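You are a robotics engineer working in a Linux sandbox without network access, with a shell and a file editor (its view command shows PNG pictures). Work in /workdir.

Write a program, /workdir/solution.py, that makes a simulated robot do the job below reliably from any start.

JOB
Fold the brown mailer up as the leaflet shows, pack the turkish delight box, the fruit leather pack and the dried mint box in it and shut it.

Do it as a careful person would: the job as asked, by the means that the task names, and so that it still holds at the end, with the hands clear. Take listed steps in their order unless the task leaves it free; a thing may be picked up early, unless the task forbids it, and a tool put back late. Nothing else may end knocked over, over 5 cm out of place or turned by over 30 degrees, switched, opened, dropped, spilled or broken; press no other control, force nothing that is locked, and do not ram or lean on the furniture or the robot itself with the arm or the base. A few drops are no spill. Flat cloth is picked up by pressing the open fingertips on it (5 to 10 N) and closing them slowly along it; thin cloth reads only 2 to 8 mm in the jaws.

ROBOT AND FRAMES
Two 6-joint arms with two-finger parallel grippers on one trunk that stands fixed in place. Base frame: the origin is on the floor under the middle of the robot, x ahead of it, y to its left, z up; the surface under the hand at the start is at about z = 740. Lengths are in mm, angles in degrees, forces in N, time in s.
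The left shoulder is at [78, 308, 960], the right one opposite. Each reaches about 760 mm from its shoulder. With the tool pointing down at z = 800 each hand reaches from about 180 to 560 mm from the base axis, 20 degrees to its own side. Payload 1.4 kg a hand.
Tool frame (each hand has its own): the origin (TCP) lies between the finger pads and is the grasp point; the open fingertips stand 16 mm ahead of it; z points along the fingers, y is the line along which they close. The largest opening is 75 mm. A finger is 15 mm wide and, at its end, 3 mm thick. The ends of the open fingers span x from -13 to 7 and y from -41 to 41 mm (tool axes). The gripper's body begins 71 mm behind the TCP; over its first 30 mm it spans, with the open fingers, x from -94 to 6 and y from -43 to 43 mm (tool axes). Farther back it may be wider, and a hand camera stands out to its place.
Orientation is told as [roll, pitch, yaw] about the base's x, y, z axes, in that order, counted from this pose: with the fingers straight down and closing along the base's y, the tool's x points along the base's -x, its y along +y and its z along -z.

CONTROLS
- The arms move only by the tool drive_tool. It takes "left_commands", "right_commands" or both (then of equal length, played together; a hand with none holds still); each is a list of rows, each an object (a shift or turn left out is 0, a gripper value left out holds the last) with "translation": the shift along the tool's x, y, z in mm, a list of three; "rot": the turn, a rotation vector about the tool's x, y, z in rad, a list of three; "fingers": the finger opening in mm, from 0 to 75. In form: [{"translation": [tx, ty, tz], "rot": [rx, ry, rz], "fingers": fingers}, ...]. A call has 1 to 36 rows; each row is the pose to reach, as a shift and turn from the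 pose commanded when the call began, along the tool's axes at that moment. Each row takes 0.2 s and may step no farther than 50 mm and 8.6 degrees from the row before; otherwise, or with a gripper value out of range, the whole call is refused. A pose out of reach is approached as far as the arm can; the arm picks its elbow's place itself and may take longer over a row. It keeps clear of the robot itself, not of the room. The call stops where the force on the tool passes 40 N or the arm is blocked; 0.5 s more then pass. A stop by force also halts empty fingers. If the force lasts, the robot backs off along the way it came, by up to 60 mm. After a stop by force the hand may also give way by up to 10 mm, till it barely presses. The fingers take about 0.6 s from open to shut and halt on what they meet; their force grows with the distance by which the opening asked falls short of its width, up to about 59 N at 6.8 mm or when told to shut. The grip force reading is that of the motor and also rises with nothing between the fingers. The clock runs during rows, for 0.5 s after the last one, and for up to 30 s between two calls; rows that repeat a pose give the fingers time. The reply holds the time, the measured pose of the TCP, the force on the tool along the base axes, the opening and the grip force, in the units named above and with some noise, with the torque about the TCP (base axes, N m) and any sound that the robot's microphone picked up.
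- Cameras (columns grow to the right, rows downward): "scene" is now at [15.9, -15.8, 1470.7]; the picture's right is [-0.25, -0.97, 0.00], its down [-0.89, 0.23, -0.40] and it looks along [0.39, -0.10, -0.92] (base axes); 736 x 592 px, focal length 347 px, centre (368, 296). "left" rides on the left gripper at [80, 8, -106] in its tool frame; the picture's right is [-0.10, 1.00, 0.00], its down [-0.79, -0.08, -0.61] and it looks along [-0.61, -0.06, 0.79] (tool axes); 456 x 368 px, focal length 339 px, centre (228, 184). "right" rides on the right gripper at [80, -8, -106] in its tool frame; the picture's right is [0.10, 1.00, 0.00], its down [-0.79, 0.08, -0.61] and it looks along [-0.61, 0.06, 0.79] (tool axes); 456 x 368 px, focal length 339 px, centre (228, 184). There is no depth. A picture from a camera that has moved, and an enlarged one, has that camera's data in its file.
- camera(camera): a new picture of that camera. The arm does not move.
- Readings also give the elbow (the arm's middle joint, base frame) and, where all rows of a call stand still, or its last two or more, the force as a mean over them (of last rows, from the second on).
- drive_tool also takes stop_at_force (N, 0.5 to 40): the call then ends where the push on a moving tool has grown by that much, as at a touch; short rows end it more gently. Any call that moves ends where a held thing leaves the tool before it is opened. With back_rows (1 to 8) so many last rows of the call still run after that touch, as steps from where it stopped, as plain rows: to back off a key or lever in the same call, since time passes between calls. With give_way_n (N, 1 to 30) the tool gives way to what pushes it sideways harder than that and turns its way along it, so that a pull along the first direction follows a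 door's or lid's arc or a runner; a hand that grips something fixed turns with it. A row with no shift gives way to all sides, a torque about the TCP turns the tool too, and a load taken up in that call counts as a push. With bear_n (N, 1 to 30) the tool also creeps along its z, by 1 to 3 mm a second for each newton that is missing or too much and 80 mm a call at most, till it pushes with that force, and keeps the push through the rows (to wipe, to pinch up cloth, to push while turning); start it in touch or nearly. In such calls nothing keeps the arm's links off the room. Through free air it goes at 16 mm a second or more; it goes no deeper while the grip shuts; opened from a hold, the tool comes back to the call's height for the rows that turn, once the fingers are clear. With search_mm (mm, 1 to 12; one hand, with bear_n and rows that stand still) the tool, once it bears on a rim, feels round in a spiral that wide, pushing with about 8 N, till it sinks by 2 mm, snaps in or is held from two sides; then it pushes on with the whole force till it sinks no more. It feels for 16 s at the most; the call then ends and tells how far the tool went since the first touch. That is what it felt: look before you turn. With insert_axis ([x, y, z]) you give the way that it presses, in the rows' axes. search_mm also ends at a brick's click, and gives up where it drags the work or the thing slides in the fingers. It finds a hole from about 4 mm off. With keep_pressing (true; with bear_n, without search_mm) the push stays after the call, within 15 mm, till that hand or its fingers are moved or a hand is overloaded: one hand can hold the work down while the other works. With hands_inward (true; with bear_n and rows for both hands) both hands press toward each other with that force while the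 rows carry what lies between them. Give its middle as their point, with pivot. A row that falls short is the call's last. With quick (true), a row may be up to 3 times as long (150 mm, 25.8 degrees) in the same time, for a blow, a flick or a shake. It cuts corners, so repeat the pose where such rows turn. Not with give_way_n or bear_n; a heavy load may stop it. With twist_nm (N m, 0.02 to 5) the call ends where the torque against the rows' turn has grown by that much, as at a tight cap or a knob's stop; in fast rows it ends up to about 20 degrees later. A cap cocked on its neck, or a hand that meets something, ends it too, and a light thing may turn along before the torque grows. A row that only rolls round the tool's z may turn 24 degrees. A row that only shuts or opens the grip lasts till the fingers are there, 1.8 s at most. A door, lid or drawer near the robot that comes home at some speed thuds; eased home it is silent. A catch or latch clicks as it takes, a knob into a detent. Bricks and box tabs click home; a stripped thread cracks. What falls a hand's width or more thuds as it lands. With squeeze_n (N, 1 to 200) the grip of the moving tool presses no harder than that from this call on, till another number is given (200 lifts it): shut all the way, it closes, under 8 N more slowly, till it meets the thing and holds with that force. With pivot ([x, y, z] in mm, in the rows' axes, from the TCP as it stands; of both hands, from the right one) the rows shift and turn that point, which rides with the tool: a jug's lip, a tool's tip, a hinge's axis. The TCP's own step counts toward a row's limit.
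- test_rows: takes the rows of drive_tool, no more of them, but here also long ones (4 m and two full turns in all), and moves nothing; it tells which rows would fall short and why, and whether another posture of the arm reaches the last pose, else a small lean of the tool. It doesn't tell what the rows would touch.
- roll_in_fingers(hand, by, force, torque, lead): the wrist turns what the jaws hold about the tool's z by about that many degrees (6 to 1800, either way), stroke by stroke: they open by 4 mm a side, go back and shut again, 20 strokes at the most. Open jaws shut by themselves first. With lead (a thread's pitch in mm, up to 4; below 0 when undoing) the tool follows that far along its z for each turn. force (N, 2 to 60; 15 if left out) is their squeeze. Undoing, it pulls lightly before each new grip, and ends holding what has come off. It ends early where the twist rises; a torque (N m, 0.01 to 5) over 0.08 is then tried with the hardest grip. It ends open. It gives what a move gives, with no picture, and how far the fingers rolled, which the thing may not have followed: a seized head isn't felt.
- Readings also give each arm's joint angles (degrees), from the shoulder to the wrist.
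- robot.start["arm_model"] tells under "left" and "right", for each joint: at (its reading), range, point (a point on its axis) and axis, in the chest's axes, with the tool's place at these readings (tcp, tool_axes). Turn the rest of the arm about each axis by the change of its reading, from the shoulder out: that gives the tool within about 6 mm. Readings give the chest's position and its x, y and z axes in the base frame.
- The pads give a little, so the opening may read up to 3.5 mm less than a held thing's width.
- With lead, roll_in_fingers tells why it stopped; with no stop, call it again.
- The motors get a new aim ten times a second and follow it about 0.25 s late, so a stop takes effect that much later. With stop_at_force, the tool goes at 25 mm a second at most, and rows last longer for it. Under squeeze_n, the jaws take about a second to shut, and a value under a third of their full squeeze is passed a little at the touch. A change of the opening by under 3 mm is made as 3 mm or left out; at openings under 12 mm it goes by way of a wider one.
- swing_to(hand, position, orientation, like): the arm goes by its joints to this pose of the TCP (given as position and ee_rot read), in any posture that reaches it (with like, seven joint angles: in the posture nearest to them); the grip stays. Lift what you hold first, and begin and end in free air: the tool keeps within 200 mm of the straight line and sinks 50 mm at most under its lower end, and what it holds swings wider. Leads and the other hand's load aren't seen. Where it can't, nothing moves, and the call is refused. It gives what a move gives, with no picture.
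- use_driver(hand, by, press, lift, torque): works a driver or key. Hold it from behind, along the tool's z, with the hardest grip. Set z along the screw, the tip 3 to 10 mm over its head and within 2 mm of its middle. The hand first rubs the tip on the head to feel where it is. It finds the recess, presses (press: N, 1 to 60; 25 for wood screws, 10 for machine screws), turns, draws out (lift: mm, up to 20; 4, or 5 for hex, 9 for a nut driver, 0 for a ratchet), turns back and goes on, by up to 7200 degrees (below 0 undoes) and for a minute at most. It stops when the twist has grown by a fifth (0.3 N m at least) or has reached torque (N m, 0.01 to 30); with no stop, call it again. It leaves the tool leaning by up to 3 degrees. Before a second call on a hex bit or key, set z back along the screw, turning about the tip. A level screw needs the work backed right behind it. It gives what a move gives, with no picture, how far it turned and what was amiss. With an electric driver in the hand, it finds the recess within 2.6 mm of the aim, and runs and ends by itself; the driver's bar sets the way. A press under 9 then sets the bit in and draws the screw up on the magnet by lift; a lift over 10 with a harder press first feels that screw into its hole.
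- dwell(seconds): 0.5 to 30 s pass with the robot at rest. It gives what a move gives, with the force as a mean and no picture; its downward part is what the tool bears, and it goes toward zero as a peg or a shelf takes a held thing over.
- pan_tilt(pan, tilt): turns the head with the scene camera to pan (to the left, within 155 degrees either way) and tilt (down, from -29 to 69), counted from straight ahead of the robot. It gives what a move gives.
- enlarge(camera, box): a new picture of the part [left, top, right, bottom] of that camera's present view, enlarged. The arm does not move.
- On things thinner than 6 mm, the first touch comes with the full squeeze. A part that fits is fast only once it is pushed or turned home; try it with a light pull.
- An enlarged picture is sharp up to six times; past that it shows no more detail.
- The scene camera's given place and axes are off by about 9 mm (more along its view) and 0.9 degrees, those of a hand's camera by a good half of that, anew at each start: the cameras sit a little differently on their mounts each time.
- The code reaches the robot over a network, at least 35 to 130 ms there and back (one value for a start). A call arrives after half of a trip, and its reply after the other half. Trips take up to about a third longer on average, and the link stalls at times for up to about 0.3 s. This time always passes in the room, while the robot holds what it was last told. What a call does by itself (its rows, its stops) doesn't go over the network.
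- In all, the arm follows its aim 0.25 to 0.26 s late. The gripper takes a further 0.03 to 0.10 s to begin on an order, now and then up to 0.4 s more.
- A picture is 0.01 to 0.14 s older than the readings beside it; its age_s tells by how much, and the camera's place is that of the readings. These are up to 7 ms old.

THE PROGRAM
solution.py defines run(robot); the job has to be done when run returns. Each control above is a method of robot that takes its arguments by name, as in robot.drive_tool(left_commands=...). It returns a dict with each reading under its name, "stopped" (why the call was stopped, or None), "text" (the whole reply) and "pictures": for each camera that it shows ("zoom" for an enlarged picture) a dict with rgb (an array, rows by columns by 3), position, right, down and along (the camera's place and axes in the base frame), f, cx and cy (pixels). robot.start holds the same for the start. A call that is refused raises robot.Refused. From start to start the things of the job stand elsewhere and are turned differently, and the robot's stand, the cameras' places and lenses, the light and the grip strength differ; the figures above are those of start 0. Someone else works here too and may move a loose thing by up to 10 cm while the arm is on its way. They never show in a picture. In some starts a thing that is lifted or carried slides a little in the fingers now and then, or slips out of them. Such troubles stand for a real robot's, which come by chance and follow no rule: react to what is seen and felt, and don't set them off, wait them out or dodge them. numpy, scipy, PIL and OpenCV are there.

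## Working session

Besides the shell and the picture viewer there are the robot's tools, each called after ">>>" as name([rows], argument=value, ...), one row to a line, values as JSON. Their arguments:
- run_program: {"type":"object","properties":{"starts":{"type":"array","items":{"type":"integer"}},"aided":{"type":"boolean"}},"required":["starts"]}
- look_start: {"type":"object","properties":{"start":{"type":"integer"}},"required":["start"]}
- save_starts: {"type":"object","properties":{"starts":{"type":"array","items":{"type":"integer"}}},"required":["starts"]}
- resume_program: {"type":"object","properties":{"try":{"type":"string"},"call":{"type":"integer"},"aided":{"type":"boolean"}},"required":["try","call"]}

Start 0 reads:
time_s: 0.0
left_position: [368.9, 459.8, 950.0]
left_ee_rot: [0.6, -0.1, 0.1]
left_force: [0.1, 0.5, 0.5]
left_wrist_torque: [0.04, 0.0, -0.02]
left_gripper_width: 74.9
left_gripper_force: 0.0
left_joint angles: [-24.2, 25.5, 0.0, 80.0, 74.1, 90.6, -24.0]
left_elbow: [182.1, 355.0, 1197.8]
right_position: [313.9, -239.1, 951.5]
right_ee_rot: [0.4, -0.2, -0.1]
right_force: [-0.6, -0.7, 0.3]
right_wrist_torque: [-0.01, 0.01, -0.03]
right_gripper_width: 74.9
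right_gripper_force: 0.1
right_joint angles: [11.4, 7.1, 0.0, 103.5, 69.2, 89.7, 11.4]
right_elbow: [111.0, -289.9, 1222.1]
chest position: [0.0, -0.0, 959.9]
chest axes: [[1.0, -0.0004, 0.0], [0.0004, 1.0, 0.0], [0.0, 0.0, 1.0]]
head pan, tilt: [-14.3, 66.5]
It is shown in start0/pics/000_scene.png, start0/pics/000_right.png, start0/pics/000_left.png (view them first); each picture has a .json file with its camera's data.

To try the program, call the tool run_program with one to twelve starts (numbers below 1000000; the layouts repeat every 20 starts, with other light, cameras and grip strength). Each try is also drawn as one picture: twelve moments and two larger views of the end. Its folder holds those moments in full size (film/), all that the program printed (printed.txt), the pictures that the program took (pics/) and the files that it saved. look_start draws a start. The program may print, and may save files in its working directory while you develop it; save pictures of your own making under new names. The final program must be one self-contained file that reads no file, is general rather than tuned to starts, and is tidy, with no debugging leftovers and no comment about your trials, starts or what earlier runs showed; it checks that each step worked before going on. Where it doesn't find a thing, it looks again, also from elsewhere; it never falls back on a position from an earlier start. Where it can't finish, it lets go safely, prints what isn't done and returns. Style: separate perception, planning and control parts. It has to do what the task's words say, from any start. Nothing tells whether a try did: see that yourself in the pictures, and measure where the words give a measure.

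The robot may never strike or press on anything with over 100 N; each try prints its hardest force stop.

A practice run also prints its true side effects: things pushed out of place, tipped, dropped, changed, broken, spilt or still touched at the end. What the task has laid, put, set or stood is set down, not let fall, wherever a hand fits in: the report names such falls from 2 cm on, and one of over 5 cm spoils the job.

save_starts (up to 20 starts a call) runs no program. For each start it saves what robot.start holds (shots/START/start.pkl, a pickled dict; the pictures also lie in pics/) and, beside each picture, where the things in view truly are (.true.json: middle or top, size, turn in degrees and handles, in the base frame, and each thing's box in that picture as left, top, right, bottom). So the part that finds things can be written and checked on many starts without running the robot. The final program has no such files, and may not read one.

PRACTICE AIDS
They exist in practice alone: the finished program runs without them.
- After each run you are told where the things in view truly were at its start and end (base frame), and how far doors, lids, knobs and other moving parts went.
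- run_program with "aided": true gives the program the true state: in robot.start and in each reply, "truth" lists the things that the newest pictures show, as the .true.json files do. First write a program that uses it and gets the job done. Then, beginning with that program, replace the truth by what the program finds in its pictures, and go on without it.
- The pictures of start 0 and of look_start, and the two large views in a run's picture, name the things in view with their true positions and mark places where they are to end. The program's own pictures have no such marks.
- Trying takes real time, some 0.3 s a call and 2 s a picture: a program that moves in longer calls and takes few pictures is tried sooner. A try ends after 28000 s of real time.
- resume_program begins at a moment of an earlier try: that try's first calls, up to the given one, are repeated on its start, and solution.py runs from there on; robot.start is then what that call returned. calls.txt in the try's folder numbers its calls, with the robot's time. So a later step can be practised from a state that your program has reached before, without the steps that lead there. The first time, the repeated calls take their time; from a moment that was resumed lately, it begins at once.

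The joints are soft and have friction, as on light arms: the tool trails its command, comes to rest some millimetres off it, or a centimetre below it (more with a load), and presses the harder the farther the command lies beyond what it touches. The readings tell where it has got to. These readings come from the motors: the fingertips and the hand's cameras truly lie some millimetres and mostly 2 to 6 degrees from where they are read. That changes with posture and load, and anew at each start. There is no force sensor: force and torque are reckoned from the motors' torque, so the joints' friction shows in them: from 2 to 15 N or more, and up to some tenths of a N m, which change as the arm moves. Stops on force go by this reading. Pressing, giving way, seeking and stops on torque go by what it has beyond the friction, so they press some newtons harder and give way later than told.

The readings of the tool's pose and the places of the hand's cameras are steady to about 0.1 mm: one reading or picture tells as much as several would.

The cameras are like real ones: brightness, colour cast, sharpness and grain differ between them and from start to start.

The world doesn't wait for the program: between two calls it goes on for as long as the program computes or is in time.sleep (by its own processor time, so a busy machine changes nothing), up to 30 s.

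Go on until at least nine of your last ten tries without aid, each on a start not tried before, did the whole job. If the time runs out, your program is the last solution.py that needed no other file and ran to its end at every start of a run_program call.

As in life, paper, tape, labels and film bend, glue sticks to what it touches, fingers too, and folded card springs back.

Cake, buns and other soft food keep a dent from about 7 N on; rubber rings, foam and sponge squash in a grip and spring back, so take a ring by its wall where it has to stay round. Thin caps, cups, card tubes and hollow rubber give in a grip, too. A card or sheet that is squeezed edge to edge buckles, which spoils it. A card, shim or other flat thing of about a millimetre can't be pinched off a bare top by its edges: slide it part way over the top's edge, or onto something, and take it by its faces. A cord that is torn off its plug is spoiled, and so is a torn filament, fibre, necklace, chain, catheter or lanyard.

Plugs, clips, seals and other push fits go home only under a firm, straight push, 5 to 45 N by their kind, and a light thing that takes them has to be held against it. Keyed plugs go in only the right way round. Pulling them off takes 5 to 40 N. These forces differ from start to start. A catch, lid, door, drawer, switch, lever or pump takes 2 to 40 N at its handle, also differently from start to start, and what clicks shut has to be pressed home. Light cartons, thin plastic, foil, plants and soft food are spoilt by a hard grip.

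```bash
cd /workdir; ls -laR . | head -50; cat start0/pics/*.json; nproc; free -g; python3 -c "import numpy, scipy, cv2, PIL; print(numpy.__version__, scipy.__version__, cv2.__version__, PIL.__version__)"; python3 --version
```

```text
.:
total 16
drwxr-xr-x  4 agent agent 4096 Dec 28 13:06 .
drwxr-xr-x 22 root  root  4096 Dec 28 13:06 ..
drwxr-xr-x  2 agent agent 4096 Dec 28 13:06 pics
drwxr-xr-x  3 agent agent 4096 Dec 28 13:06 start0

./pics:
total 8
drwxr-xr-x 2 agent agent 4096 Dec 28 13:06 .
drwxr-xr-x 4 agent agent 4096 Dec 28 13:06 ..

./start0:
total 12
drwxr-xr-x 3 agent agent 4096 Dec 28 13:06 .
drwxr-xr-x 4 agent agent 4096 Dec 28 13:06 ..
drwxr-xr-x 2 agent agent 4096 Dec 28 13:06 pics

./start0/pics:
total 1164
drwxr-xr-x 2 agent agent   4096 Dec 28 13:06 .
drwxr-xr-x 3 agent agent   4096 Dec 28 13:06 ..
-rw-r--r-- 1 agent agent    195 Jan  1  1970 000_left.json
-rw-r--r-- 1 agent agent 230356 Jan  1  1970 000_left.png
-rw-r--r-- 1 agent agent    197 Jan  1  1970 000_right.json
-rw-r--r-- 1 agent agent 263808 Jan  1  1970 000_right.png
-rw-r--r-- 1 agent agent    196 Jan  1  1970 000_scene.json
-rw-r--r-- 1 agent agent 670610 Jan  1  1970 000_scene.png
{"position": [288.7, 466.2, 1056.5], "right": [0.094, 0.9955, 0.0119], "down": [0.787, -0.0816, 0.6115], "along": [0.6097, -0.0482, -0.7912], "f": 339.2, "cx": 228.0, "cy": 184.0, "age_s": 0.028}{"position": [233.4, -248.0, 1056.8], "right": [-0.0977, 0.9952, 0.0062], "down": [0.7854, 0.0733, 0.6146], "along": [0.6112, 0.0649, -0.7888], "f": 339.2, "cx": 228.0, "cy": 184.0, "age_s": 0.027}{"position": [15.9, -15.8, 1470.7], "right": [-0.2474, -0.9689, 0.0], "down": [-0.8887, 0.2269, -0.3985], "along": [0.3861, -0.0986, -0.9172], "f": 347.2, "cx": 368.0, "cy": 296.0, "age_s": 0.037}2
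               total        used        free      shared  buff/cache   available
Mem:               3           0           3           0           0           3
Swap:              0           0           0
2.3.5 1.16.1 4.12.0 12.3.0
Python 3.13.15
```

View /workdir/start0/pics/000_scene.png

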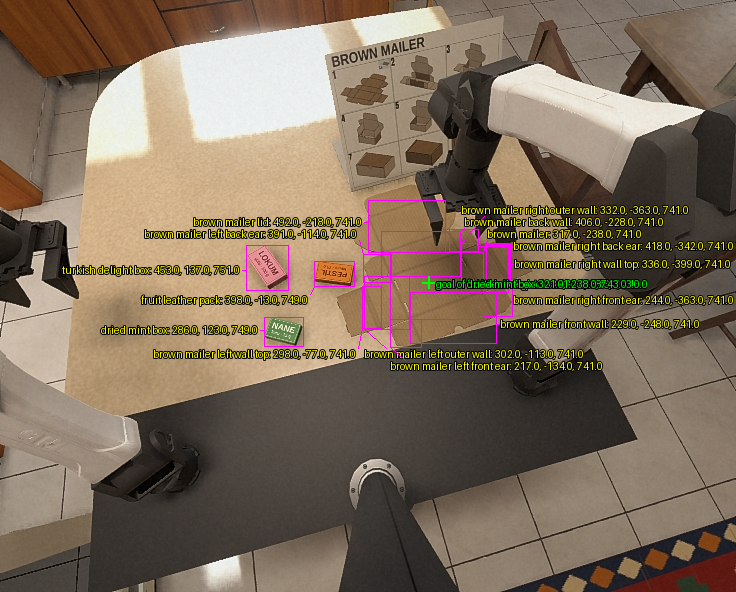

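View /workdir/start0/pics/000_right.png

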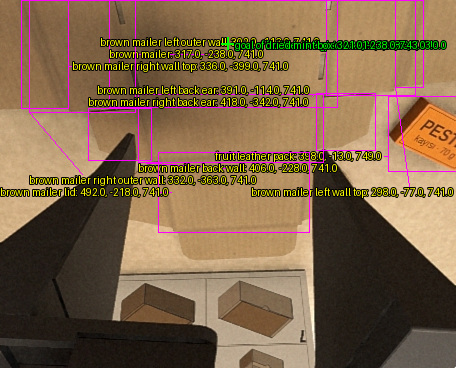

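View /workdir/start0/pics/000_left.png

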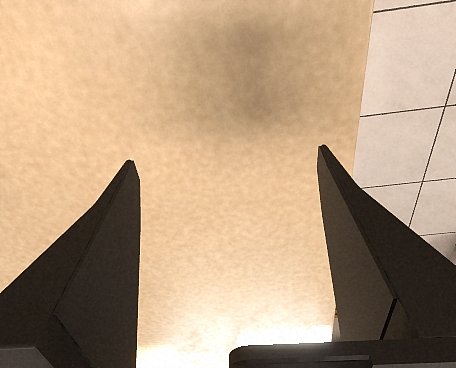

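>>> save_starts(starts=[0,1,2,3,4,5,6,7,8,9,10,11,12,13,14,15,16,17,18,19])

```text
shots/0: start.pkl, pics/000_scene.true.json, pics/000_right.true.json, pics/000_left.true.json
shots/1: start.pkl, pics/000_scene.true.json, pics/000_right.true.json, pics/000_left.true.json
shots/2: start.pkl, pics/000_scene.true.json, pics/000_right.true.json, pics/000_left.true.json
shots/3: start.pkl, pics/000_scene.true.json, pics/000_right.true.json, pics/000_left.true.json
shots/4: start.pkl, pics/000_scene.true.json, pics/000_right.true.json, pics/000_left.true.json
shots/5: start.pkl, pics/000_scene.true.json, pics/000_right.true.json, pics/000_left.true.json
shots/6: start.pkl, pics/000_scene.true.json, pics/000_right.true.json, pics/000_left.true.json
shots/7: start.pkl, pics/000_scene.true.json, pics/000_right.true.json, pics/000_left.true.json
shots/8: start.pkl, pics/000_scene.true.json, pics/000_right.true.json, pics/000_left.true.json
shots/9: start.pkl, pics/000_scene.true.json, pics/000_right.true.json, pics/000_left.true.json
shots/10: start.pkl, pics/000_scene.true.json, pics/000_right.true.json, pics/000_left.true.json
shots/11: start.pkl, pics/000_scene.true.json, pics/000_right.true.json, pics/000_left.true.json
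shots/12: start.pkl, pics/000_scene.true.json, pics/000_right.true.json, pics/000_left.true.json
shots/13: start.pkl, pics/000_scene.true.json, pics/000_right.true.json, pics/000_left.true.json
shots/14: start.pkl, pics/000_scene.true.json, pics/000_right.true.json, pics/000_left.true.json
shots/15: start.pkl, pics/000_scene.true.json, pics/000_right.true.json, pics/000_left.true.json
shots/16: start.pkl, pics/000_scene.true.json, pics/000_right.true.json, pics/000_left.true.json
shots/17: start.pkl, pics/000_scene.true.json, pics/000_right.true.json, pics/000_left.true.json
shots/18: start.pkl, pics/000_scene.true.json, pics/000_right.true.json, pics/000_left.true.json
shots/19: start.pkl, pics/000_scene.true.json, pics/000_right.true.json, pics/000_left.true.json
```

```bash
cd /workdir; cat shots/0/pics/000_scene.true.json; echo; python3 -c "
import pickle
d=pickle.load(open('shots/0/start.pkl','rb'))
for k,v in d.items():
    if k!='pictures': print(k, ':', v)
print({k:{kk:(vv if kk!='rgb' else vv.shape) for kk,vv in v.items()} for k,v in d['pictures'].items()})
"
```

```text
{"time_s": 0.0, "things": [{"name": "brown mailer", "centre": [317.0, -238.0, 741.0], "size": [186.0, 113.0, 3.0], "yaw": -83.0, "tilt": 0, "foot_top_z": [740.0, 743.0], "box": [390, 252, 483, 319]}, {"name": "turkish delight box", "centre": [453.0, 137.0, 751.0], "size": [100.0, 52.0, 22.0], "yaw": -158.0, "tilt": 0, "foot_top_z": [740.0, 762.0], "box": [246, 245, 288, 290]}, {"name": "brown mailer inside", "top": [321.0, -238.0, 743.0], "size": [142.0, 86.0], "yaw": -83.0}, {"name": "fruit leather pack", "centre": [398.0, -13.0, 749.0], "size": [85.0, 48.0, 18.0], "yaw": 68.0, "tilt": 0, "foot_top_z": [740.0, 758.0], "box": [314, 261, 354, 286]}, {"name": "dried mint box", "centre": [286.0,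 123.0, 749.0], "size": [70.0, 45.0, 18.0], "yaw": -118.0, "tilt": 0, "foot_top_z": [740.0, 758.0], "box": [264, 317, 303, 346]}, {"name": "brown mailer front wall", "centre": [229.0, -248.0, 741.0], "moves": "turns", "axis": [-0.12, 0.99, 0.0], "pivot": [261.0, -245.0, 741.0], "now": 0.0, "shut_open": [90.0, 0.0], "box": [410, 292, 496, 343]}, {"name": "brown mailer back wall", "centre": [406.0, -228.0, 741.0], "moves": "turns", "axis": [0.12, -0.99, 0.0], "pivot": [373.0, -231.0, 741.0], "now": -0.0, "shut_open": [90.0, 0.0], "box": [381, 231, 460, 276]}, {"name": "brown mailer right outer wall", "centre": [332.0, -363.0, 741.0], "moves": "turns", "axis": [-0.99, -0.12, 0.0], "pivot": [328.0, -331.0, 741.0], "now": -0.0, "shut_open": [90.0, 0.0], "box": [461, 243, 508, 292]}, {"name": "brown mailer left outer wall", "centre": [302.0, -113.0, 741.0], "moves": "turns", "axis": [0.99, 0.12, 0.0], "pivot": [306.0, -145.0, 741.0], "now": -0.0, "shut_open": [90.0, 0.0], "box": [364, 276, 409, 329]}, {"name": "brown mailer right front ear", "centre": [244.0, -363.0, 741.0], "handles": [[250.0, -381.0, 741.0]], "moves": "turns", "axis": [-0.99, -0.12, 0.0], "pivot": [239.0, -338.0, 741.0], "now": -0.0, "shut_open": [90.0, 0.0], "box": [483, 286, 512, 316]}, {"name": "brown mailer left front ear", "centre": [217.0, -134.0, 741.0], "handles": [[218.0, -114.0, 741.0]], "moves": "turns", "axis": [0.99, 0.12, 0.0], "pivot": [218.0, -159.0, 741.0], "now": -0.0, "shut_open": [90.0, 0.0], "box": [390, 319, 421, 347]}, {"name": "brown mailer right back ear", "centre": [418.0, -342.0, 741.0], "handles": [[416.0, -362.0, 741.0]], "moves": "turns", "axis": [-0.99, -0.12, 0.0], "pivot": [417.0, -317.0, 741.0], "now": 0.0, "shut_open": [90.0, 0.0], "box": [449, 229, 478, 251]}, {"name": "brown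 mailer left back ear", "centre": [391.0, -114.0, 741.0], "handles": [[385.0, -95.0, 741.0]], "moves": "turns", "axis": [0.99, 0.12, 0.0], "pivot": [396.0, -138.0, 741.0], "now": 0.0, "shut_open": [90.0, 0.0], "box": [363, 254, 391, 282]}, {"name": "brown mailer right wall top", "centre": [336.0, -399.0, 741.0], "moves": "turns", "axis": [-0.99, -0.12, 0.0], "pivot": [336.0, -395.0, 741.0], "now": 0.0, "shut_open": [90.0, 0.0], "box": [486, 244, 510, 281]}, {"name": "brown mailer left wall top", "centre": [298.0, -77.0, 741.0], "moves": "turns", "axis": [0.99, 0.12, 0.0], "pivot": [299.0, -81.0, 741.0], "now": 0.0, "shut_open": [90.0, 0.0], "box": [362, 286, 381, 328]}, {"name": "brown mailer lid", "centre": [492.0, -218.0, 741.0], "moves": "turns", "axis": [0.12, -0.99, 0.0], "pivot": [438.0, -224.0, 741.0], "now": -0.0, "shut_open": [90.0, 0.0], "box": [368, 200, 445, 252]}]}
stopped : None
text : time_s: 0.0
left_position: [368.9, 459.8, 950.0]
left_ee_rot: [0.6, -0.1, 0.1]
left_force: [0.1, 0.5, 0.5]
left_wrist_torque: [0.04, 0.0, -0.02]
left_gripper_width: 74.9
left_gripper_force: 0.0
left_joint angles: [-24.2, 25.5, 0.0, 80.0, 74.1, 90.6, -24.0]
left_elbow: [182.1, 355.0, 1197.8]
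right_position: [313.9, -239.1, 951.5]
right_ee_rot: [0.4, -0.2, -0.1]
right_force: [-0.6, -0.7, 0.3]
right_wrist_torque: [-0.01, 0.01, -0.03]
right_gripper_width: 74.9
right_gripper_force: 0.1
right_joint angles: [11.4, 7.1, 0.0, 103.5, 69.2, 89.7, 11.4]
right_elbow: [111.0, -289.9, 1222.1]
chest position: [0.0, -0.0, 959.9]
chest axes: [[1.0, -0.0004, 0.0], [0.0004, 1.0, 0.0], [0.0, 0.0, 1.0]]
head pan, tilt: [-14.3, 66.5]
time_s : 0.0
left_position : [368.9, 459.8, 950.0]
left_ee_rot : [0.6, -0.1, 0.1]
left_force : [0.1, 0.5, 0.5]
left_wrist_torque : [0.04, 0.0, -0.02]
left_gripper_width : 74.9
left_gripper_force : 0.0
left_joint angles : [-24.2, 25.5, 0.0, 80.0, 74.1, 90.6, -24.0]
left_elbow : [182.1, 355.0, 1197.8]
right_position : [313.9, -239.1, 951.5]
right_ee_rot : [0.4, -0.2, -0.1]
right_force : [-0.6, -0.7, 0.3]
right_wrist_torque : [-0.01, 0.01, -0.03]
right_gripper_width : 74.9
right_gripper_force : 0.1
right_joint angles : [11.4, 7.1, 0.0, 103.5, 69.2, 89.7, 11.4]
right_elbow : [111.0, -289.9, 1222.1]
chest position : [0.0, -0.0, 959.9]
chest axes : [[1.0, -0.0004, 0.0], [0.0004, 1.0, 0.0], [0.0, 0.0, 1.0]]
head pan, tilt : [-14.3, 66.5]
arm_model : {'left': {'at': [-24.18, 25.54, 0.0, 80.01, 74.1, 90.55, -24.02], 'range': [[-148.0, 173.0], [-88.0, 118.0], [0.0, 0.0], [2.0, 175.0], [-88.0, 88.0], [2.0, 178.0], [-118.0, 118.0]], 'point': [[60.0, 300.0, -40.9], [78.3, 308.2, 0.0], [78.3, 308.2, 0.0], [182.1, 354.8, 238.2], [412.1, 458.0, 230.3], [448.5, 474.4, 156.6], [412.5, 458.6, 121.0]], 'axis': [[0.0, 0.0, -1.0], [-0.4096, 0.9123, 0.0], [0.0, 0.0, 0.0], [-0.4096, 0.9123, 0.0], [-0.4096, 0.9123, 0.0], [0.9123, 0.4096, 0.0061], [-0.0016, -0.0113, 0.9999]], 'slides': [False, False, False, False, False, False, False], 'tcp': [368.8, 460.0, -10.0], 'tool_axes':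 [[-1.0, -0.0028, -0.0017], [-0.0028, 0.9999, 0.0113], [0.0016, 0.0113, -0.9999]]}, 'right': {'at': [11.4, 7.09, 0.0, 103.49, 69.16, 89.69, 11.44], 'range': [[-148.0, 173.0], [-88.0, 118.0], [0.0, 0.0], [2.0, 175.0], [-88.0, 88.0], [2.0, 178.0], [-118.0, 118.0]], 'point': [[60.0, -300.0, -40.9], [79.6, -296.0, 0.0], [79.6, -296.0, 0.0], [111.5, -289.6, 262.0], [357.0, -240.1, 232.1], [396.1, -232.2, 158.2], [357.5, -239.8, 122.8]], 'axis': [[0.0, 0.0, 1.0], [-0.1976, 0.9803, 0.0], [0.0, 0.0, 0.0], [-0.1976, 0.9803, 0.0], [-0.1976, 0.9803, 0.0], [-0.9803, -0.1976, -0.0047], [0.0036, 0.0063, -1.0]], 'slides': [False, False, False, False, False, False, False], 'tcp': [314.0, -239.0, -8.4], 'tool_axes': [[-1.0, 0.0008, -0.0036], [0.0007, 1.0, 0.0063], [0.0036, 0.0063, -1.0]]}}
{'scene': {'position': array([  15.9,  -15.8, 1470.7]), 'right': array([-0.2474, -0.9689,  0.    ]), 'down': array([-0.8887,  0.2269, -0.3985]), 'along': array([ 0.3861, -0.0986, -0.9172]), 'f': 347.2, 'cx': 368.0, 'cy': 296.0, 'age_s': 0.037, 'rgb': (592, 736, 3)}, 'right': {'position': array([ 233.4, -248. , 1056.8]), 'right': array([-0.0977,  0.9952,  0.0062]), 'down': array([0.7854, 0.0733, 0.6146]), 'along': array([ 0.6112,  0.0649, -0.7888]), 'f': 339.2, 'cx': 228.0, 'cy': 184.0, 'age_s': 0.027, 'rgb': (368, 456, 3)}, 'left': {'position': array([ 288.7,  466.2, 1056.5]), 'right': array([0.094 , 0.9955, 0.0119]), 'down': array([ 0.787 , -0.0816,  0.6115]), 'along': array([ 0.6097, -0.0482, -0.7912]), 'f': 339.2, 'cx': 228.0, 'cy': 184.0, 'age_s': 0.028, 'rgb': (368, 456, 3)}}
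```

```bash
cd /workdir; mkdir -p tmp; python3 -c "
from PIL import Image
for g in range(5):
    W=Image.new('RGB',(736*2,592*2))
    for i in range(4):
        im=Image.open(f'shots/{g*4+i}/pics/000_scene.png')
        W.paste(im,((i%2)*736,(i//2)*592))
    W.save(f'tmp/m{g}.png')
"
```

```text
(no output)
```

View /workdir/tmp/m0.png

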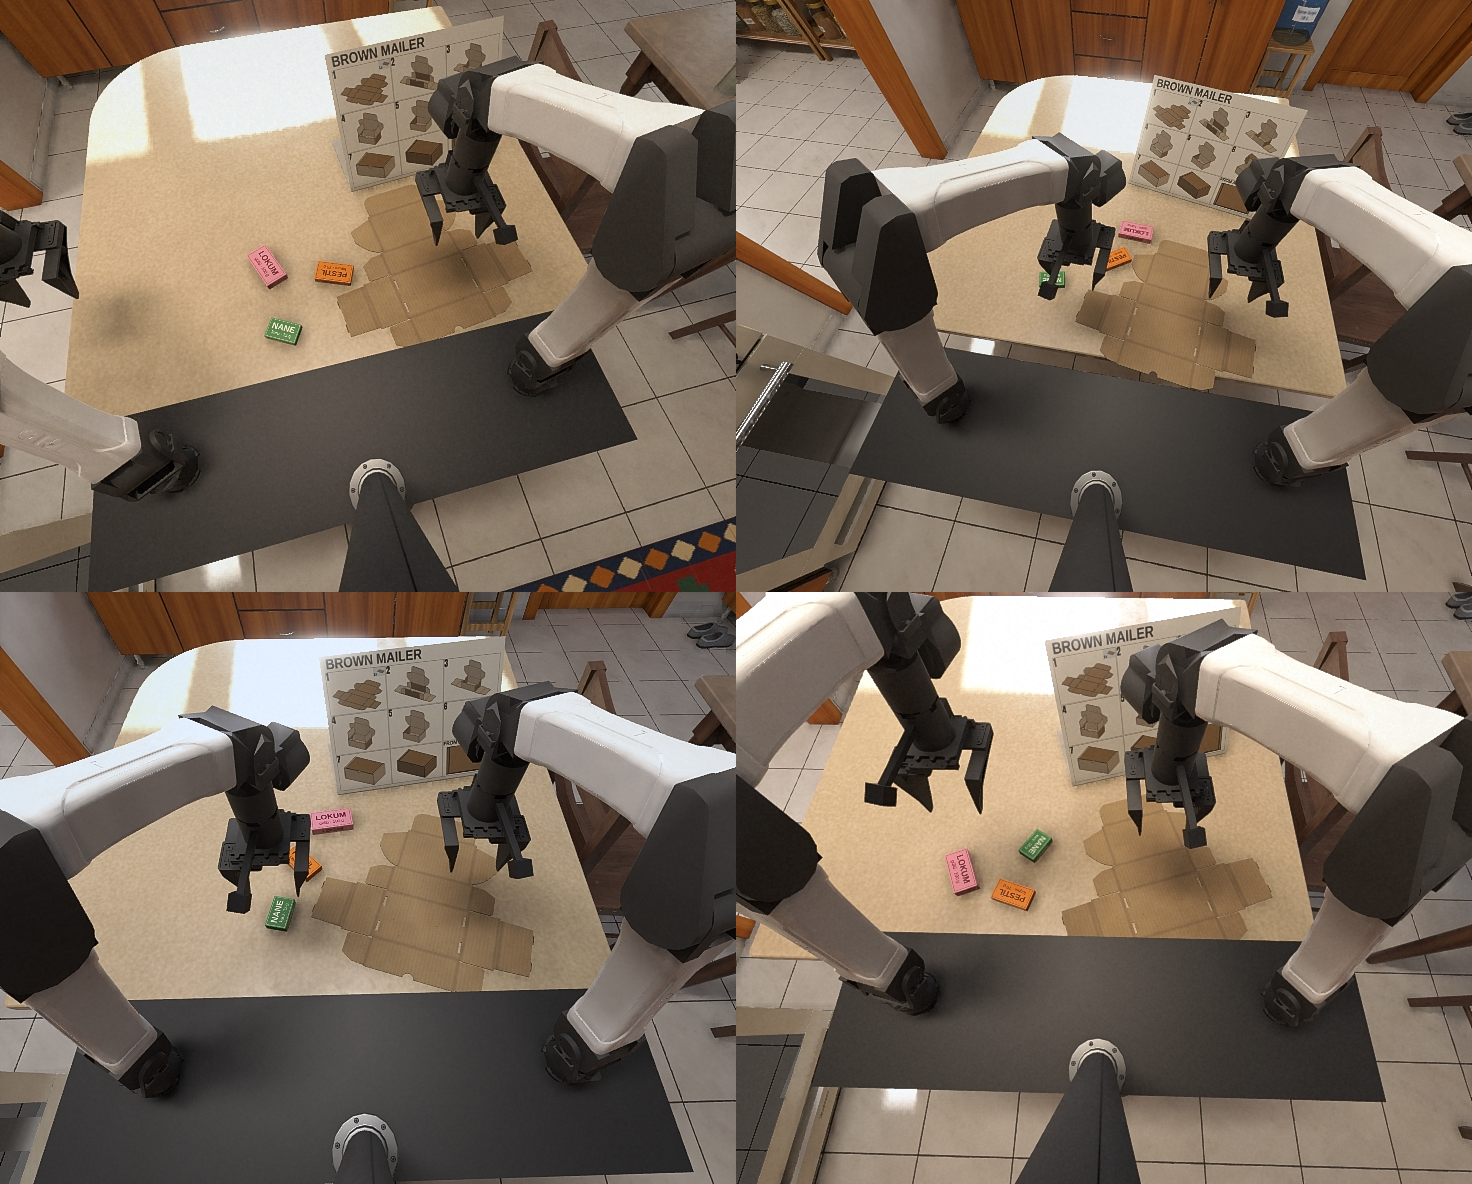

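View /workdir/tmp/m1.png

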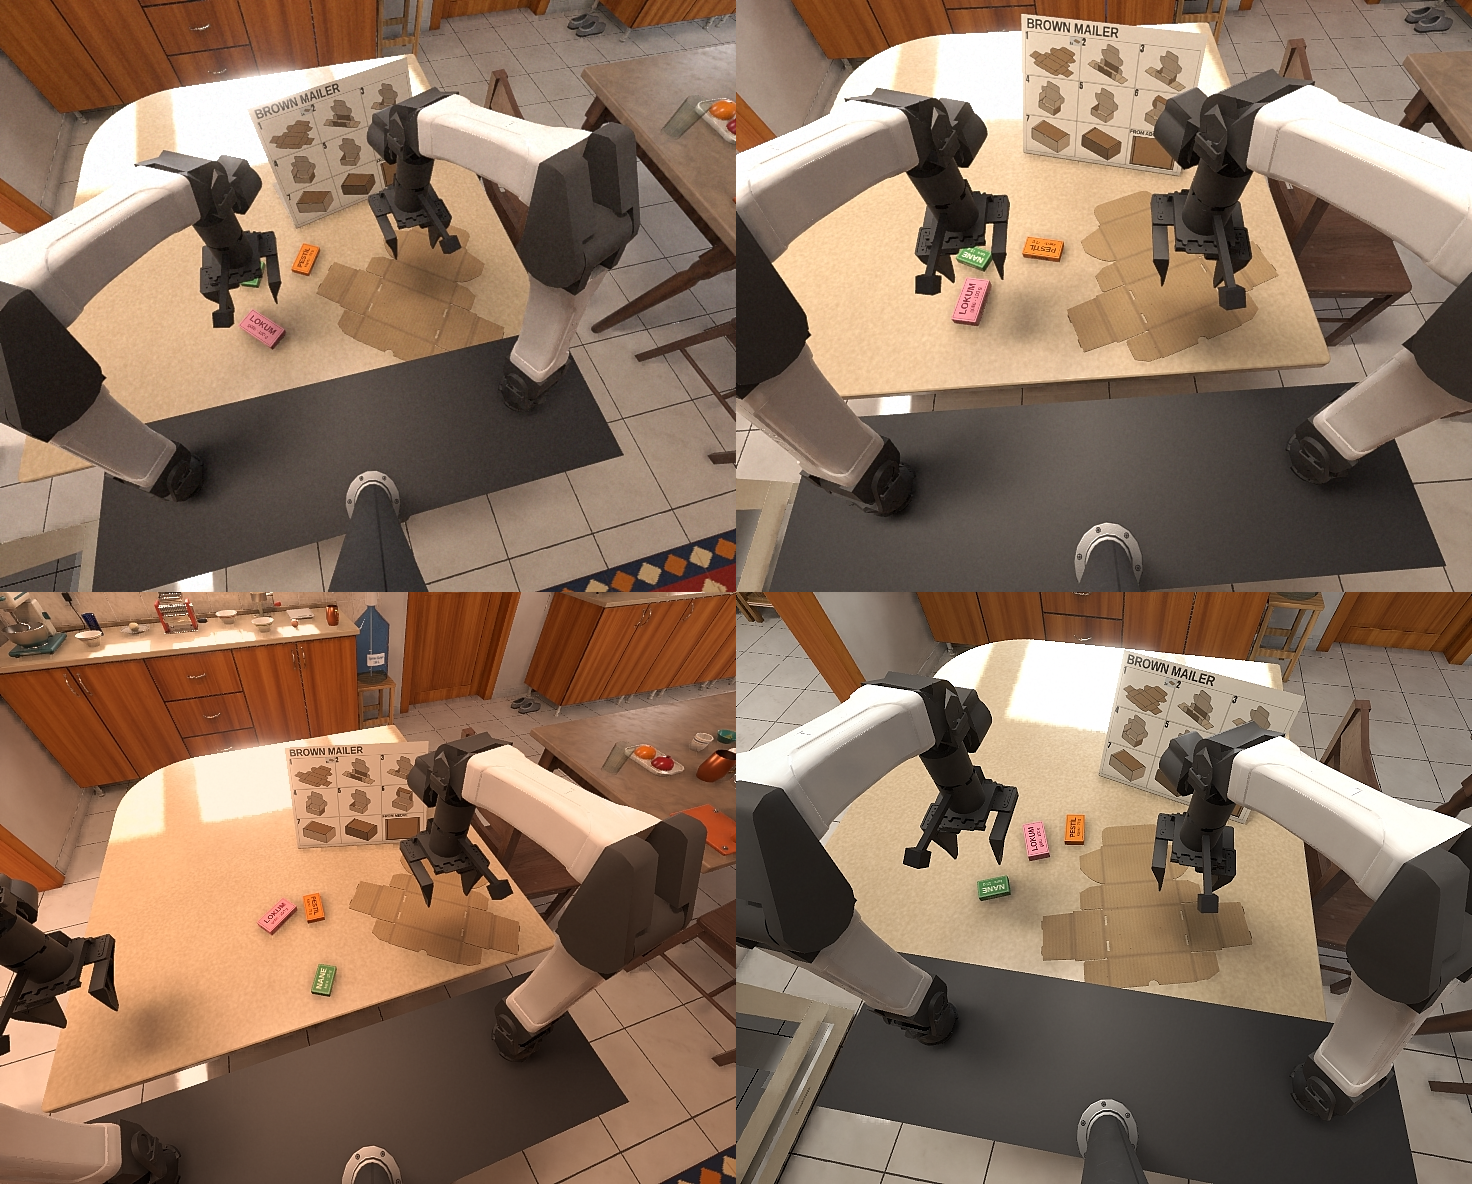

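```bash
cd /workdir; python3 -c "
import json,pickle
for s in range(20):
    t=json.load(open(f'shots/{s}/pics/000_scene.true.json'))['things']
    d=pickle.load(open(f'shots/{s}/start.pkl','rb'))
    print(s, d['head pan, tilt'], d['left_position'], d['right_position'])
    for x in t:
        if 'size' in x: print('    ',x['name'],x.get('centre',x.get('top')),x['size'],x['yaw'])
"
```

```text
0 [-14.3, 66.5] [368.9, 459.8, 950.0] [313.9, -239.1, 951.5]
     brown mailer [317.0, -238.0, 741.0] [186.0, 113.0, 3.0] -83.0
     turkish delight box [453.0, 137.0, 751.0] [100.0, 52.0, 22.0] -158.0
     brown mailer inside [321.0, -238.0, 743.0] [142.0, 86.0] -83.0
     fruit leather pack [398.0, -13.0, 749.0] [85.0, 48.0, 18.0] 68.0
     dried mint box [286.0, 123.0, 749.0] [70.0, 45.0, 18.0] -118.0
1 [10.1, 63.0] [316.4, 109.8, 951.3] [340.0, -199.9, 951.4]
     brown mailer [326.0, -112.0, 741.0] [186.0, 113.0, 3.0] -99.0
     turkish delight box [628.0, -1.0, 751.0] [100.0, 52.0, 22.0] 85.0
     brown mailer inside [330.0, -112.0, 743.0] [142.0, 86.0] -99.0
     fruit leather pack [519.0, 47.0, 749.0] [85.0, 48.0, 18.0] 124.0
     dried mint box [420.0, 210.0, 749.0] [70.0, 45.0, 18.0] 102.0
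2 [-1.7, 61.4] [306.5, 132.3, 951.6] [346.8, -188.2, 951.4]
     brown mailer [331.0, -126.0, 741.0] [186.0, 113.0, 3.0] -108.0
     turkish delight box [601.0, 68.0, 751.0] [100.0, 52.0, 22.0] -82.0
     brown mailer inside [335.0, -127.0, 743.0] [142.0, 86.0] -108.0
     fruit leather pack [485.0, 133.0, 749.0] [85.0, 48.0, 18.0] -136.0
     dried mint box [359.0, 171.0, 749.0] [70.0, 45.0, 18.0] -12.0
3 [0.8, 67.9] [324.5, 224.5, 1015.1] [317.9, -100.2, 973.6]
     brown mailer [266.0, -143.0, 741.0] [186.0, 113.0, 3.0] -72.0
     turkish delight box [329.0, 318.0, 751.0] [100.0, 52.0, 22.0] -157.0
     brown mailer inside [270.0, -142.0, 743.0] [142.0, 86.0] -72.0
     fruit leather pack [278.0, 196.0, 749.0] [85.0, 48.0, 18.0] 72.0
     dried mint box [401.0, 159.0, 749.0] [70.0, 45.0, 18.0] 147.0
4 [-12.8, 64.4] [308.0, 131.0, 951.4] [353.5, -175.8, 951.5]
     brown mailer [312.0, -175.0, 741.0] [186.0, 113.0, 3.0] -127.0
     turkish delight box [341.0, 176.0, 751.0] [100.0, 52.0, 22.0] -136.0
     brown mailer inside [315.0, -178.0, 743.0] [142.0, 86.0] -127.0
     fruit leather pack [511.0, 46.0, 749.0] [85.0, 48.0, 18.0] -30.0
     dried mint box [500.0, 186.0, 749.0] [70.0, 45.0, 18.0] -21.0
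5 [-5.0, 61.3] [350.7, 182.0, 951.3] [297.4, -150.4, 984.9]
     brown mailer [407.0, -175.0, 741.0] [186.0, 113.0, 3.0] -71.0
     turkish delight box [411.0, 254.0, 751.0] [100.0, 52.0, 22.0] -12.0
     brown mailer inside [411.0, -174.0, 743.0] [142.0, 86.0] -71.0
     fruit leather pack [535.0, 106.0, 749.0] [85.0, 48.0, 18.0] 77.0
     dried mint box [524.0, 259.0, 749.0] [70.0, 45.0, 18.0] 64.0
6 [-17.6, 53.1] [302.9, 387.6, 949.2] [298.4, -257.3, 1016.0]
     brown mailer [412.0, -325.0, 741.0] [186.0, 113.0, 3.0] -126.0
     turkish delight box [534.0, 83.0, 751.0] [100.0, 52.0, 22.0] -53.0
     brown mailer inside [415.0, -327.0, 743.0] [142.0, 86.0] -126.0
     fruit leather pack [531.0, -17.0, 749.0] [85.0, 48.0, 18.0] 177.0
     dried mint box [319.0, 1.0, 749.0] [70.0, 45.0, 18.0] -28.0
7 [8.9, 62.1] [317.0, 281.2, 978.4] [326.0, -72.0, 951.2]
     brown mailer [322.0, -32.0, 741.0] [186.0, 113.0, 3.0] -76.0
     turkish delight box [512.0, 265.0, 751.0] [100.0, 52.0, 22.0] 23.0
     brown mailer inside [326.0, -31.0, 743.0] [142.0, 86.0] -76.0
     fruit leather pack [563.0, 176.0, 749.0] [85.0, 48.0, 18.0] 8.0
     dried mint box [366.0, 329.0, 749.0] [70.0, 45.0, 18.0] 113.0
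8 [-8.1, 56.9] [277.7, 440.0, 986.8] [277.0, -186.4, 1022.2]
     brown mailer [380.0, -184.0, 741.0] [186.0, 113.0, 3.0] -114.0
     turkish delight box [562.0, 139.0, 751.0] [100.0, 52.0, 22.0] 39.0
     brown mailer inside [384.0, -185.0, 743.0] [142.0, 86.0] -114.0
     fruit leather pack [535.0, -18.0, 749.0] [85.0, 48.0, 18.0] -111.0
     dried mint box [447.0, 153.0, 749.0] [70.0, 45.0, 18.0] 124.0
9 [-8.9, 67.2] [300.7, 146.8, 975.5] [355.6, -170.5, 951.5]
     brown mailer [244.0, -161.0, 741.0] [186.0, 113.0, 3.0] -67.0
     turkish delight box [410.0, 101.0, 751.0] [100.0, 52.0, 22.0] -89.0
     brown mailer inside [248.0, -160.0, 743.0] [142.0, 86.0] -67.0
     fruit leather pack [296.0, 176.0, 749.0] [85.0, 48.0, 18.0] 8.0
     dried mint box [499.0, 130.0, 749.0] [70.0, 45.0, 18.0] 105.0
10 [5.0, 62.4] [302.3, 143.1, 979.7] [296.8, -154.7, 1008.1]
     brown mailer [295.0, -115.0, 741.0] [186.0, 113.0, 3.0] -144.0
     turkish delight box [684.0, 36.0, 751.0] [100.0, 52.0, 22.0] -93.0
     brown mailer inside [297.0, -118.0, 743.0] [142.0, 86.0] -144.0
     fruit leather pack [555.0, 239.0, 749.0] [85.0, 48.0, 18.0] -101.0
     dried mint box [571.0, -32.0, 749.0] [70.0, 45.0, 18.0] 142.0
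11 [-25.9, 52.1] [348.1, 497.6, 951.8] [351.1, -180.3, 951.5]
     brown mailer [384.0, -187.0, 741.0] [186.0, 113.0, 3.0] -77.0
     turkish delight box [514.0, 52.0, 751.0] [100.0, 52.0, 22.0] 96.0
     brown mailer inside [387.0, -186.0, 743.0] [142.0, 86.0] -77.0
     fruit leather pack [399.0, 99.0, 749.0] [85.0, 48.0, 18.0] 0.0
     dried mint box [499.0, 158.0, 749.0] [70.0, 45.0, 18.0] -159.0
12 [-9.0, 63.0] [291.3, 418.9, 998.2] [303.8, -251.5, 1012.5]
     brown mailer [237.0, -238.0, 741.0] [186.0, 113.0, 3.0] -112.0
     turkish delight box [369.0, 126.0, 751.0] [100.0, 52.0, 22.0] 159.0
     brown mailer inside [241.0, -239.0, 743.0] [142.0, 86.0] -112.0
     fruit leather pack [442.0, 6.0, 749.0] [85.0, 48.0, 18.0] 48.0
     dried mint box [494.0, 162.0, 749.0] [70.0, 45.0, 18.0] -136.0
13 [-8.1, 62.6] [280.1, 434.6, 980.1] [348.5, -185.0, 951.5]
     brown mailer [373.0, -182.0, 741.0] [186.0, 113.0, 3.0] -115.0
     turkish delight box [459.0, 100.0, 751.0] [100.0, 52.0, 22.0] 171.0
     brown mailer inside [377.0, -183.0, 743.0] [142.0, 86.0] -115.0
     fruit leather pack [582.0, 67.0, 749.0] [85.0, 48.0, 18.0] 169.0
     dried mint box [275.0, 69.0, 749.0] [70.0, 45.0, 18.0] -59.0
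14 [5.5, 61.9] [282.5, 179.9, 1011.2] [270.9, -37.8, 951.5]
     brown mailer [281.0, -52.0, 741.0] [186.0, 113.0, 3.0] -116.0
     turkish delight box [480.0, 289.0, 751.0] [100.0, 52.0, 22.0] 172.0
     brown mailer inside [284.0, -54.0, 743.0] [142.0, 86.0] -116.0
     fruit leather pack [480.0, 106.0, 749.0] [85.0, 48.0, 18.0] -180.0
     dried mint box [213.0, 181.0, 749.0] [70.0, 45.0, 18.0] -116.0
15 [-12.4, 64.5] [304.9, 389.9, 949.4] [324.1, -343.7, 995.3]
     brown mailer [336.0, -293.0, 741.0] [186.0, 113.0, 3.0] -75.0
     turkish delight box [534.0, 57.0, 751.0] [100.0, 52.0, 22.0] 174.0
     brown mailer inside [340.0, -292.0, 743.0] [142.0, 86.0] -75.0
     fruit leather pack [450.0, -56.0, 749.0] [85.0, 48.0, 18.0] -95.0
     dried mint box [333.0, 87.0, 749.0] [70.0, 45.0, 18.0] -4.0
16 [-11.1, 67.1] [326.4, 73.1, 951.9] [289.8, -165.6, 997.9]
     brown mailer [322.0, -262.0, 741.0] [186.0, 113.0, 3.0] -67.0
     turkish delight box [467.0, 237.0, 751.0] [100.0, 52.0, 22.0] 82.0
     brown mailer inside [326.0, -260.0, 743.0] [142.0, 86.0] -67.0
     fruit leather pack [276.0, 155.0, 749.0] [85.0, 48.0, 18.0] 66.0
     dried mint box [341.0, 26.0, 749.0] [70.0, 45.0, 18.0] -75.0
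17 [-14.3, 52.1] [269.9, 455.6, 979.6] [337.4, -204.3, 951.3]
     brown mailer [463.0, -186.0, 741.0] [186.0, 113.0, 3.0] -88.0
     turkish delight box [621.0, 185.0, 751.0] [100.0, 52.0, 22.0] 163.0
     brown mailer inside [467.0, -186.0, 743.0] [142.0, 86.0] -88.0
     fruit leather pack [557.0, 38.0, 749.0] [85.0, 48.0, 18.0] -66.0
     dried mint box [380.0, 206.0, 749.0] [70.0, 45.0, 18.0] 178.0
18 [-12.3, 60.6] [324.5, 76.2, 951.4] [350.4, -244.4, 951.4]
     brown mailer [293.0, -236.0, 741.0] [186.0, 113.0, 3.0] -103.0
     turkish delight box [424.0, 222.0, 751.0] [100.0, 52.0, 22.0] 138.0
     brown mailer inside [297.0, -237.0, 743.0] [142.0, 86.0] -103.0
     fruit leather pack [486.0, 44.0, 749.0] [85.0, 48.0, 18.0] -116.0
     dried mint box [384.0, 103.0, 749.0] [70.0, 45.0, 18.0] 38.0
19 [11.0, 64.0] [289.4, 270.4, 951.2] [271.9, -15.6, 951.0]
     brown mailer [280.0, -77.0, 741.0] [186.0, 113.0, 3.0] -86.0
     turkish delight box [512.0, 194.0, 751.0] [100.0, 52.0, 22.0] 132.0
     brown mailer inside [284.0, -76.0, 743.0] [142.0, 86.0] -86.0
     fruit leather pack [415.0, 312.0, 749.0] [85.0, 48.0, 18.0] -57.0
     dried mint box [253.0, 246.0, 749.0] [70.0, 45.0, 18.0] 36.0
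```

```bash
cd /workdir; cat > solution.py <<'EOF'
import numpy as np
from PIL import Image
def run(robot):
    rows=lambda v,n:[{"translation":[v[0]*(i+1)/n,v[1]*(i+1)/n,v[2]*(i+1)/n]} for i in range(n)]
    r=robot.drive_tool(left_commands=rows([0,250,-50],8), right_commands=rows([50,-300,-50],8))
    print(r['text']); print(r.keys()); print(r['pictures'].keys())
    r=robot.camera(camera='scene')
    print(r['text'])
    r=robot.enlarge(camera='scene',box=[310,30,520,210])
    print(r['text']); print({k:(v if k!='rgb' else v.shape) for k,v in r['pictures']['zoom'].items()})
    for b in ([315,60,415,140],[400,50,510,135],[325,125,425,205],[410,120,510,200],[300,200,550,410],[305,270,425,380],[430,300,550,400],[370,210,500,310]):
        r=robot.enlarge(camera='scene',box=b)
EOF
```

```text
(no output)
```

>>> run_program(starts=[2], aided=true)

```text
start 2: the program ran to its end; ended at 3 s after 11 calls; force stops 0; side effects: none; picture: runs/002_start2/film.png
truly, at the start (base frame, mm): brown mailer middle [331.0, -126.0, 741.0], turned -108.0 degrees; turkish delight box middle [601.0, 68.0, 751.0], turned -82.0 degrees; brown mailer inside top [335.0, -127.0, 743.0], turned -108.0 degrees; fruit leather pack middle [485.0, 133.0, 749.0], turned -136.0 degrees; dried mint box middle [359.0, 171.0, 749.0], turned -12.0 degrees; brown mailer right outer wall middle [293.0, -246.0, 741.0], turned to -0.0 degrees (shut 90.0, open 0.0); brown mailer right back ear middle [380.0, -262.0, 741.0], turned to 0.0 degrees (shut 90.0, open 0.0); brown mailer back wall middle [416.0, -153.0, 741.0], turned to -0.0 degrees (shut 90.0, open 0.0); brown mailer right wall top middle [282.0, -280.0, 741.0], turned to 0.0 degrees (shut 90.0, open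 0.0); brown mailer left inner wall middle [392.0, 62.0, 741.0], turned to 0.0 degrees (shut 90.0, open 0.0); brown mailer left front ear middle [283.0, 11.0, 741.0], turned to -0.0 degrees (shut 90.0, open 0.0); brown mailer left wall top middle [381.0, 28.0, 741.0], turned to 0.0 degrees (shut 90.0, open 0.0); brown mailer right front ear middle [213.0, -208.0, 741.0], turned to -0.0 degrees (shut 90.0, open 0.0); brown mailer front wall middle [247.0, -98.0, 741.0], turned to 0.0 degrees (shut 90.0, open 0.0); brown mailer right inner wall middle [271.0, -313.0, 741.0], turned to 0.0 degrees (shut 90.0, open 0.0); brown mailer right lid wing middle [467.0, -281.0, 741.0], turned to 0.0 degrees (shut 90.0, open 0.0)
truly, at the end (base frame, mm): brown mailer middle [331.0, -126.0, 741.0], turned -108.0 degrees; turkish delight box middle [601.0, 68.0, 751.0], turned -82.0 degrees; brown mailer inside top [335.0, -127.0, 743.0], turned -108.0 degrees; fruit leather pack middle [485.0, 133.0, 749.0], turned -136.0 degrees; dried mint box middle [359.0, 171.0, 749.0], turned -12.0 degrees; brown mailer right inner wall middle [271.0, -313.0, 741.0], turned to 0.0 degrees (shut 90.0, open 0.0); brown mailer right wall top middle [282.0, -280.0, 741.0], turned to 0.0 degrees (shut 90.0, open 0.0); brown mailer right back ear middle [380.0, -262.0, 741.0], turned to 0.0 degrees (shut 90.0, open 0.0); brown mailer right outer wall middle [293.0, -246.0, 741.0], turned to -0.0 degrees (shut 90.0, open 0.0); brown mailer right lid wing middle [467.0, -281.0, 741.0], turned to 0.0 degrees (shut 90.0, open 0.0); brown mailer right front ear middle [213.0, -208.0, 741.0], turned to -0.0 degrees (shut 90.0, open 0.0); brown mailer left inner wall middle [392.0, 62.0, 741.0],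 turned to 0.0 degrees (shut 90.0, open 0.0); brown mailer back wall middle [416.0, -153.0, 741.0], turned to -0.0 degrees (shut 90.0, open 0.0); brown mailer left wall top middle [381.0, 28.0, 741.0], turned to 0.0 degrees (shut 90.0, open 0.0); brown mailer lid middle [499.0, -180.0, 741.0], turned to -0.0 degrees (shut 90.0, open 0.0)
truly, parts that move: brown mailer right outer wall turns from 90 (shut) to 0 (open) degrees: -0 at the start, -0 to -0 on the way, -0 at the end; brown mailer right back ear turns from 90 (shut) to 0 (open) degrees: 0 at the start, 0 to 0 on the way, 0 at the end; brown mailer back wall turns from 90 (shut) to 0 (open) degrees: -0 at the start, -0 to -0 on the way, -0 at the end; brown mailer right wall top turns from 90 (shut) to 0 (open) degrees: 0 at the start, 0 to 0 on the way, 0 at the end; brown mailer left inner wall turns from 90 (shut) to 0 (open) degrees: 0 at the start, 0 to 0 on the way, 0 at the end; brown mailer left front ear turns from 90 (shut) to 0 (open) degrees: -0 at the start, -0 to -0 on the way, -0 at the end; brown mailer left wall top turns from 90 (shut) to 0 (open) degrees: 0 at the start, 0 to 0 on the way, 0 at the end; brown mailer right front ear turns from 90 (shut) to 0 (open) degrees: -0 at the start, -0 to -0 on the way, -0 at the end
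time_s: 2.1
left_position: [306.6, 384.2, 1001.7]
left_ee_rot: [0.6, -0.2, -0.2]
left_force: [-0.7, 0.3, -0.9]
left_wrist_torque: [0.02, -0.04, 0.0]
left_gripper_width: 75.0
left_gripper_force: 0.0
left_joint angles: [-15.8, 6.4, 0.0, 92.8, 80.4, 90.5, -16.1]
left_elbow: [107.9, 313.9, 1222.1]
right_position: [294.0, -490.1, 1000.8]
right_ee_rot: [-0.3, 0.1, -0.1]
right_force: [-1.2, 0.6, 0.1]
right_wrist_torque: [-0.02, -0.02, -0.05]
right_gripper_width: 75.0
right_gripper_force: 0.1
right_joint angles: [-34.2, 14.4, 0.0, 83.6, 81.9, 90.3, -34.1]
right_elbow: [131.0, -348.1, 1216.2]
left joints allow a turn about the tool's z of: [100.0, -140.0]
right joints allow a turn about the tool's z of: [160.0, -80.0]
chest position: [-0.1, 0.0, 960.0]
chest axes: [[1.0, 0.0, 0.0], [0.0, 1.0, 0.0], [0.0, 0.0, 1.0]]
head pan, tilt: [-1.7, 61.4]
dict_keys(['stopped', 'text', 'time_s', 'left_position', 'left_ee_rot', 'left_force', 'left_wrist_torque', 'left_gripper_width', 'left_gripper_force', 'left_joint angles', 'left_elbow', 'right_position', 'right_ee_rot', 'right_force', 'right_wrist_torque', 'right_gripper_width', 'right_gripper_force', 'right_joint angles', 'right_elbow', "left joints allow a turn about the tool's z of", "right joints allow a turn about the tool's z of", 'chest position', 'chest axes', 'head pan, tilt', 'truth', 'pictures'])
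dict_keys([])
taken
3.29 times; it has an f, cx and cy of its own
{'position': array([  25.1,   -2.2, 1476.7]), 'right': array([-0.0299, -0.9996,  0.    ]), 'down': array([-0.8774,  0.0263, -0.4791]), 'along': array([ 0.4789, -0.0143, -0.8778]), 'f': 1216.3, 'cx': 213.4, 'cy': 874.8, 'age_s': 0.063, 'rgb': (592, 736, 3)}
```

```bash
cd /workdir; ls -R runs | head -70; cat runs/002_start2/calls.txt
```

```text
runs:
002_start2

runs/002_start2:
calls.txt
film
film.png
pics
printed.txt
solution.py

runs/002_start2/film:
00_0s.png
01_0s.png
02_0s.png
03_2s.png
04_2s.png
05_2s.png
06_2s.png
07_2s.png
08_2s.png
09_3s.png
10_3s.png
11_3s.png

runs/002_start2/pics:
000_left.json
000_left.png
000_right.json
000_right.png
000_scene.json
000_scene.png
002_scene.json
002_scene.png
003_zoom.json
003_zoom.png
004_zoom.json
004_zoom.png
005_zoom.json
005_zoom.png
006_zoom.json
006_zoom.png
007_zoom.json
007_zoom.png
008_zoom.json
008_zoom.png
009_zoom.json
009_zoom.png
010_zoom.json
010_zoom.png
011_zoom.json
011_zoom.png
1 2.1 s drive_tool
2 2.2 s camera
3 2.2 s enlarge
4 2.3 s enlarge
5 2.4 s enlarge
6 2.4 s enlarge
7 2.5 s enlarge
8 2.5 s enlarge
9 2.6 s enlarge
10 2.6 s enlarge
11 2.7 s enlarge
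```

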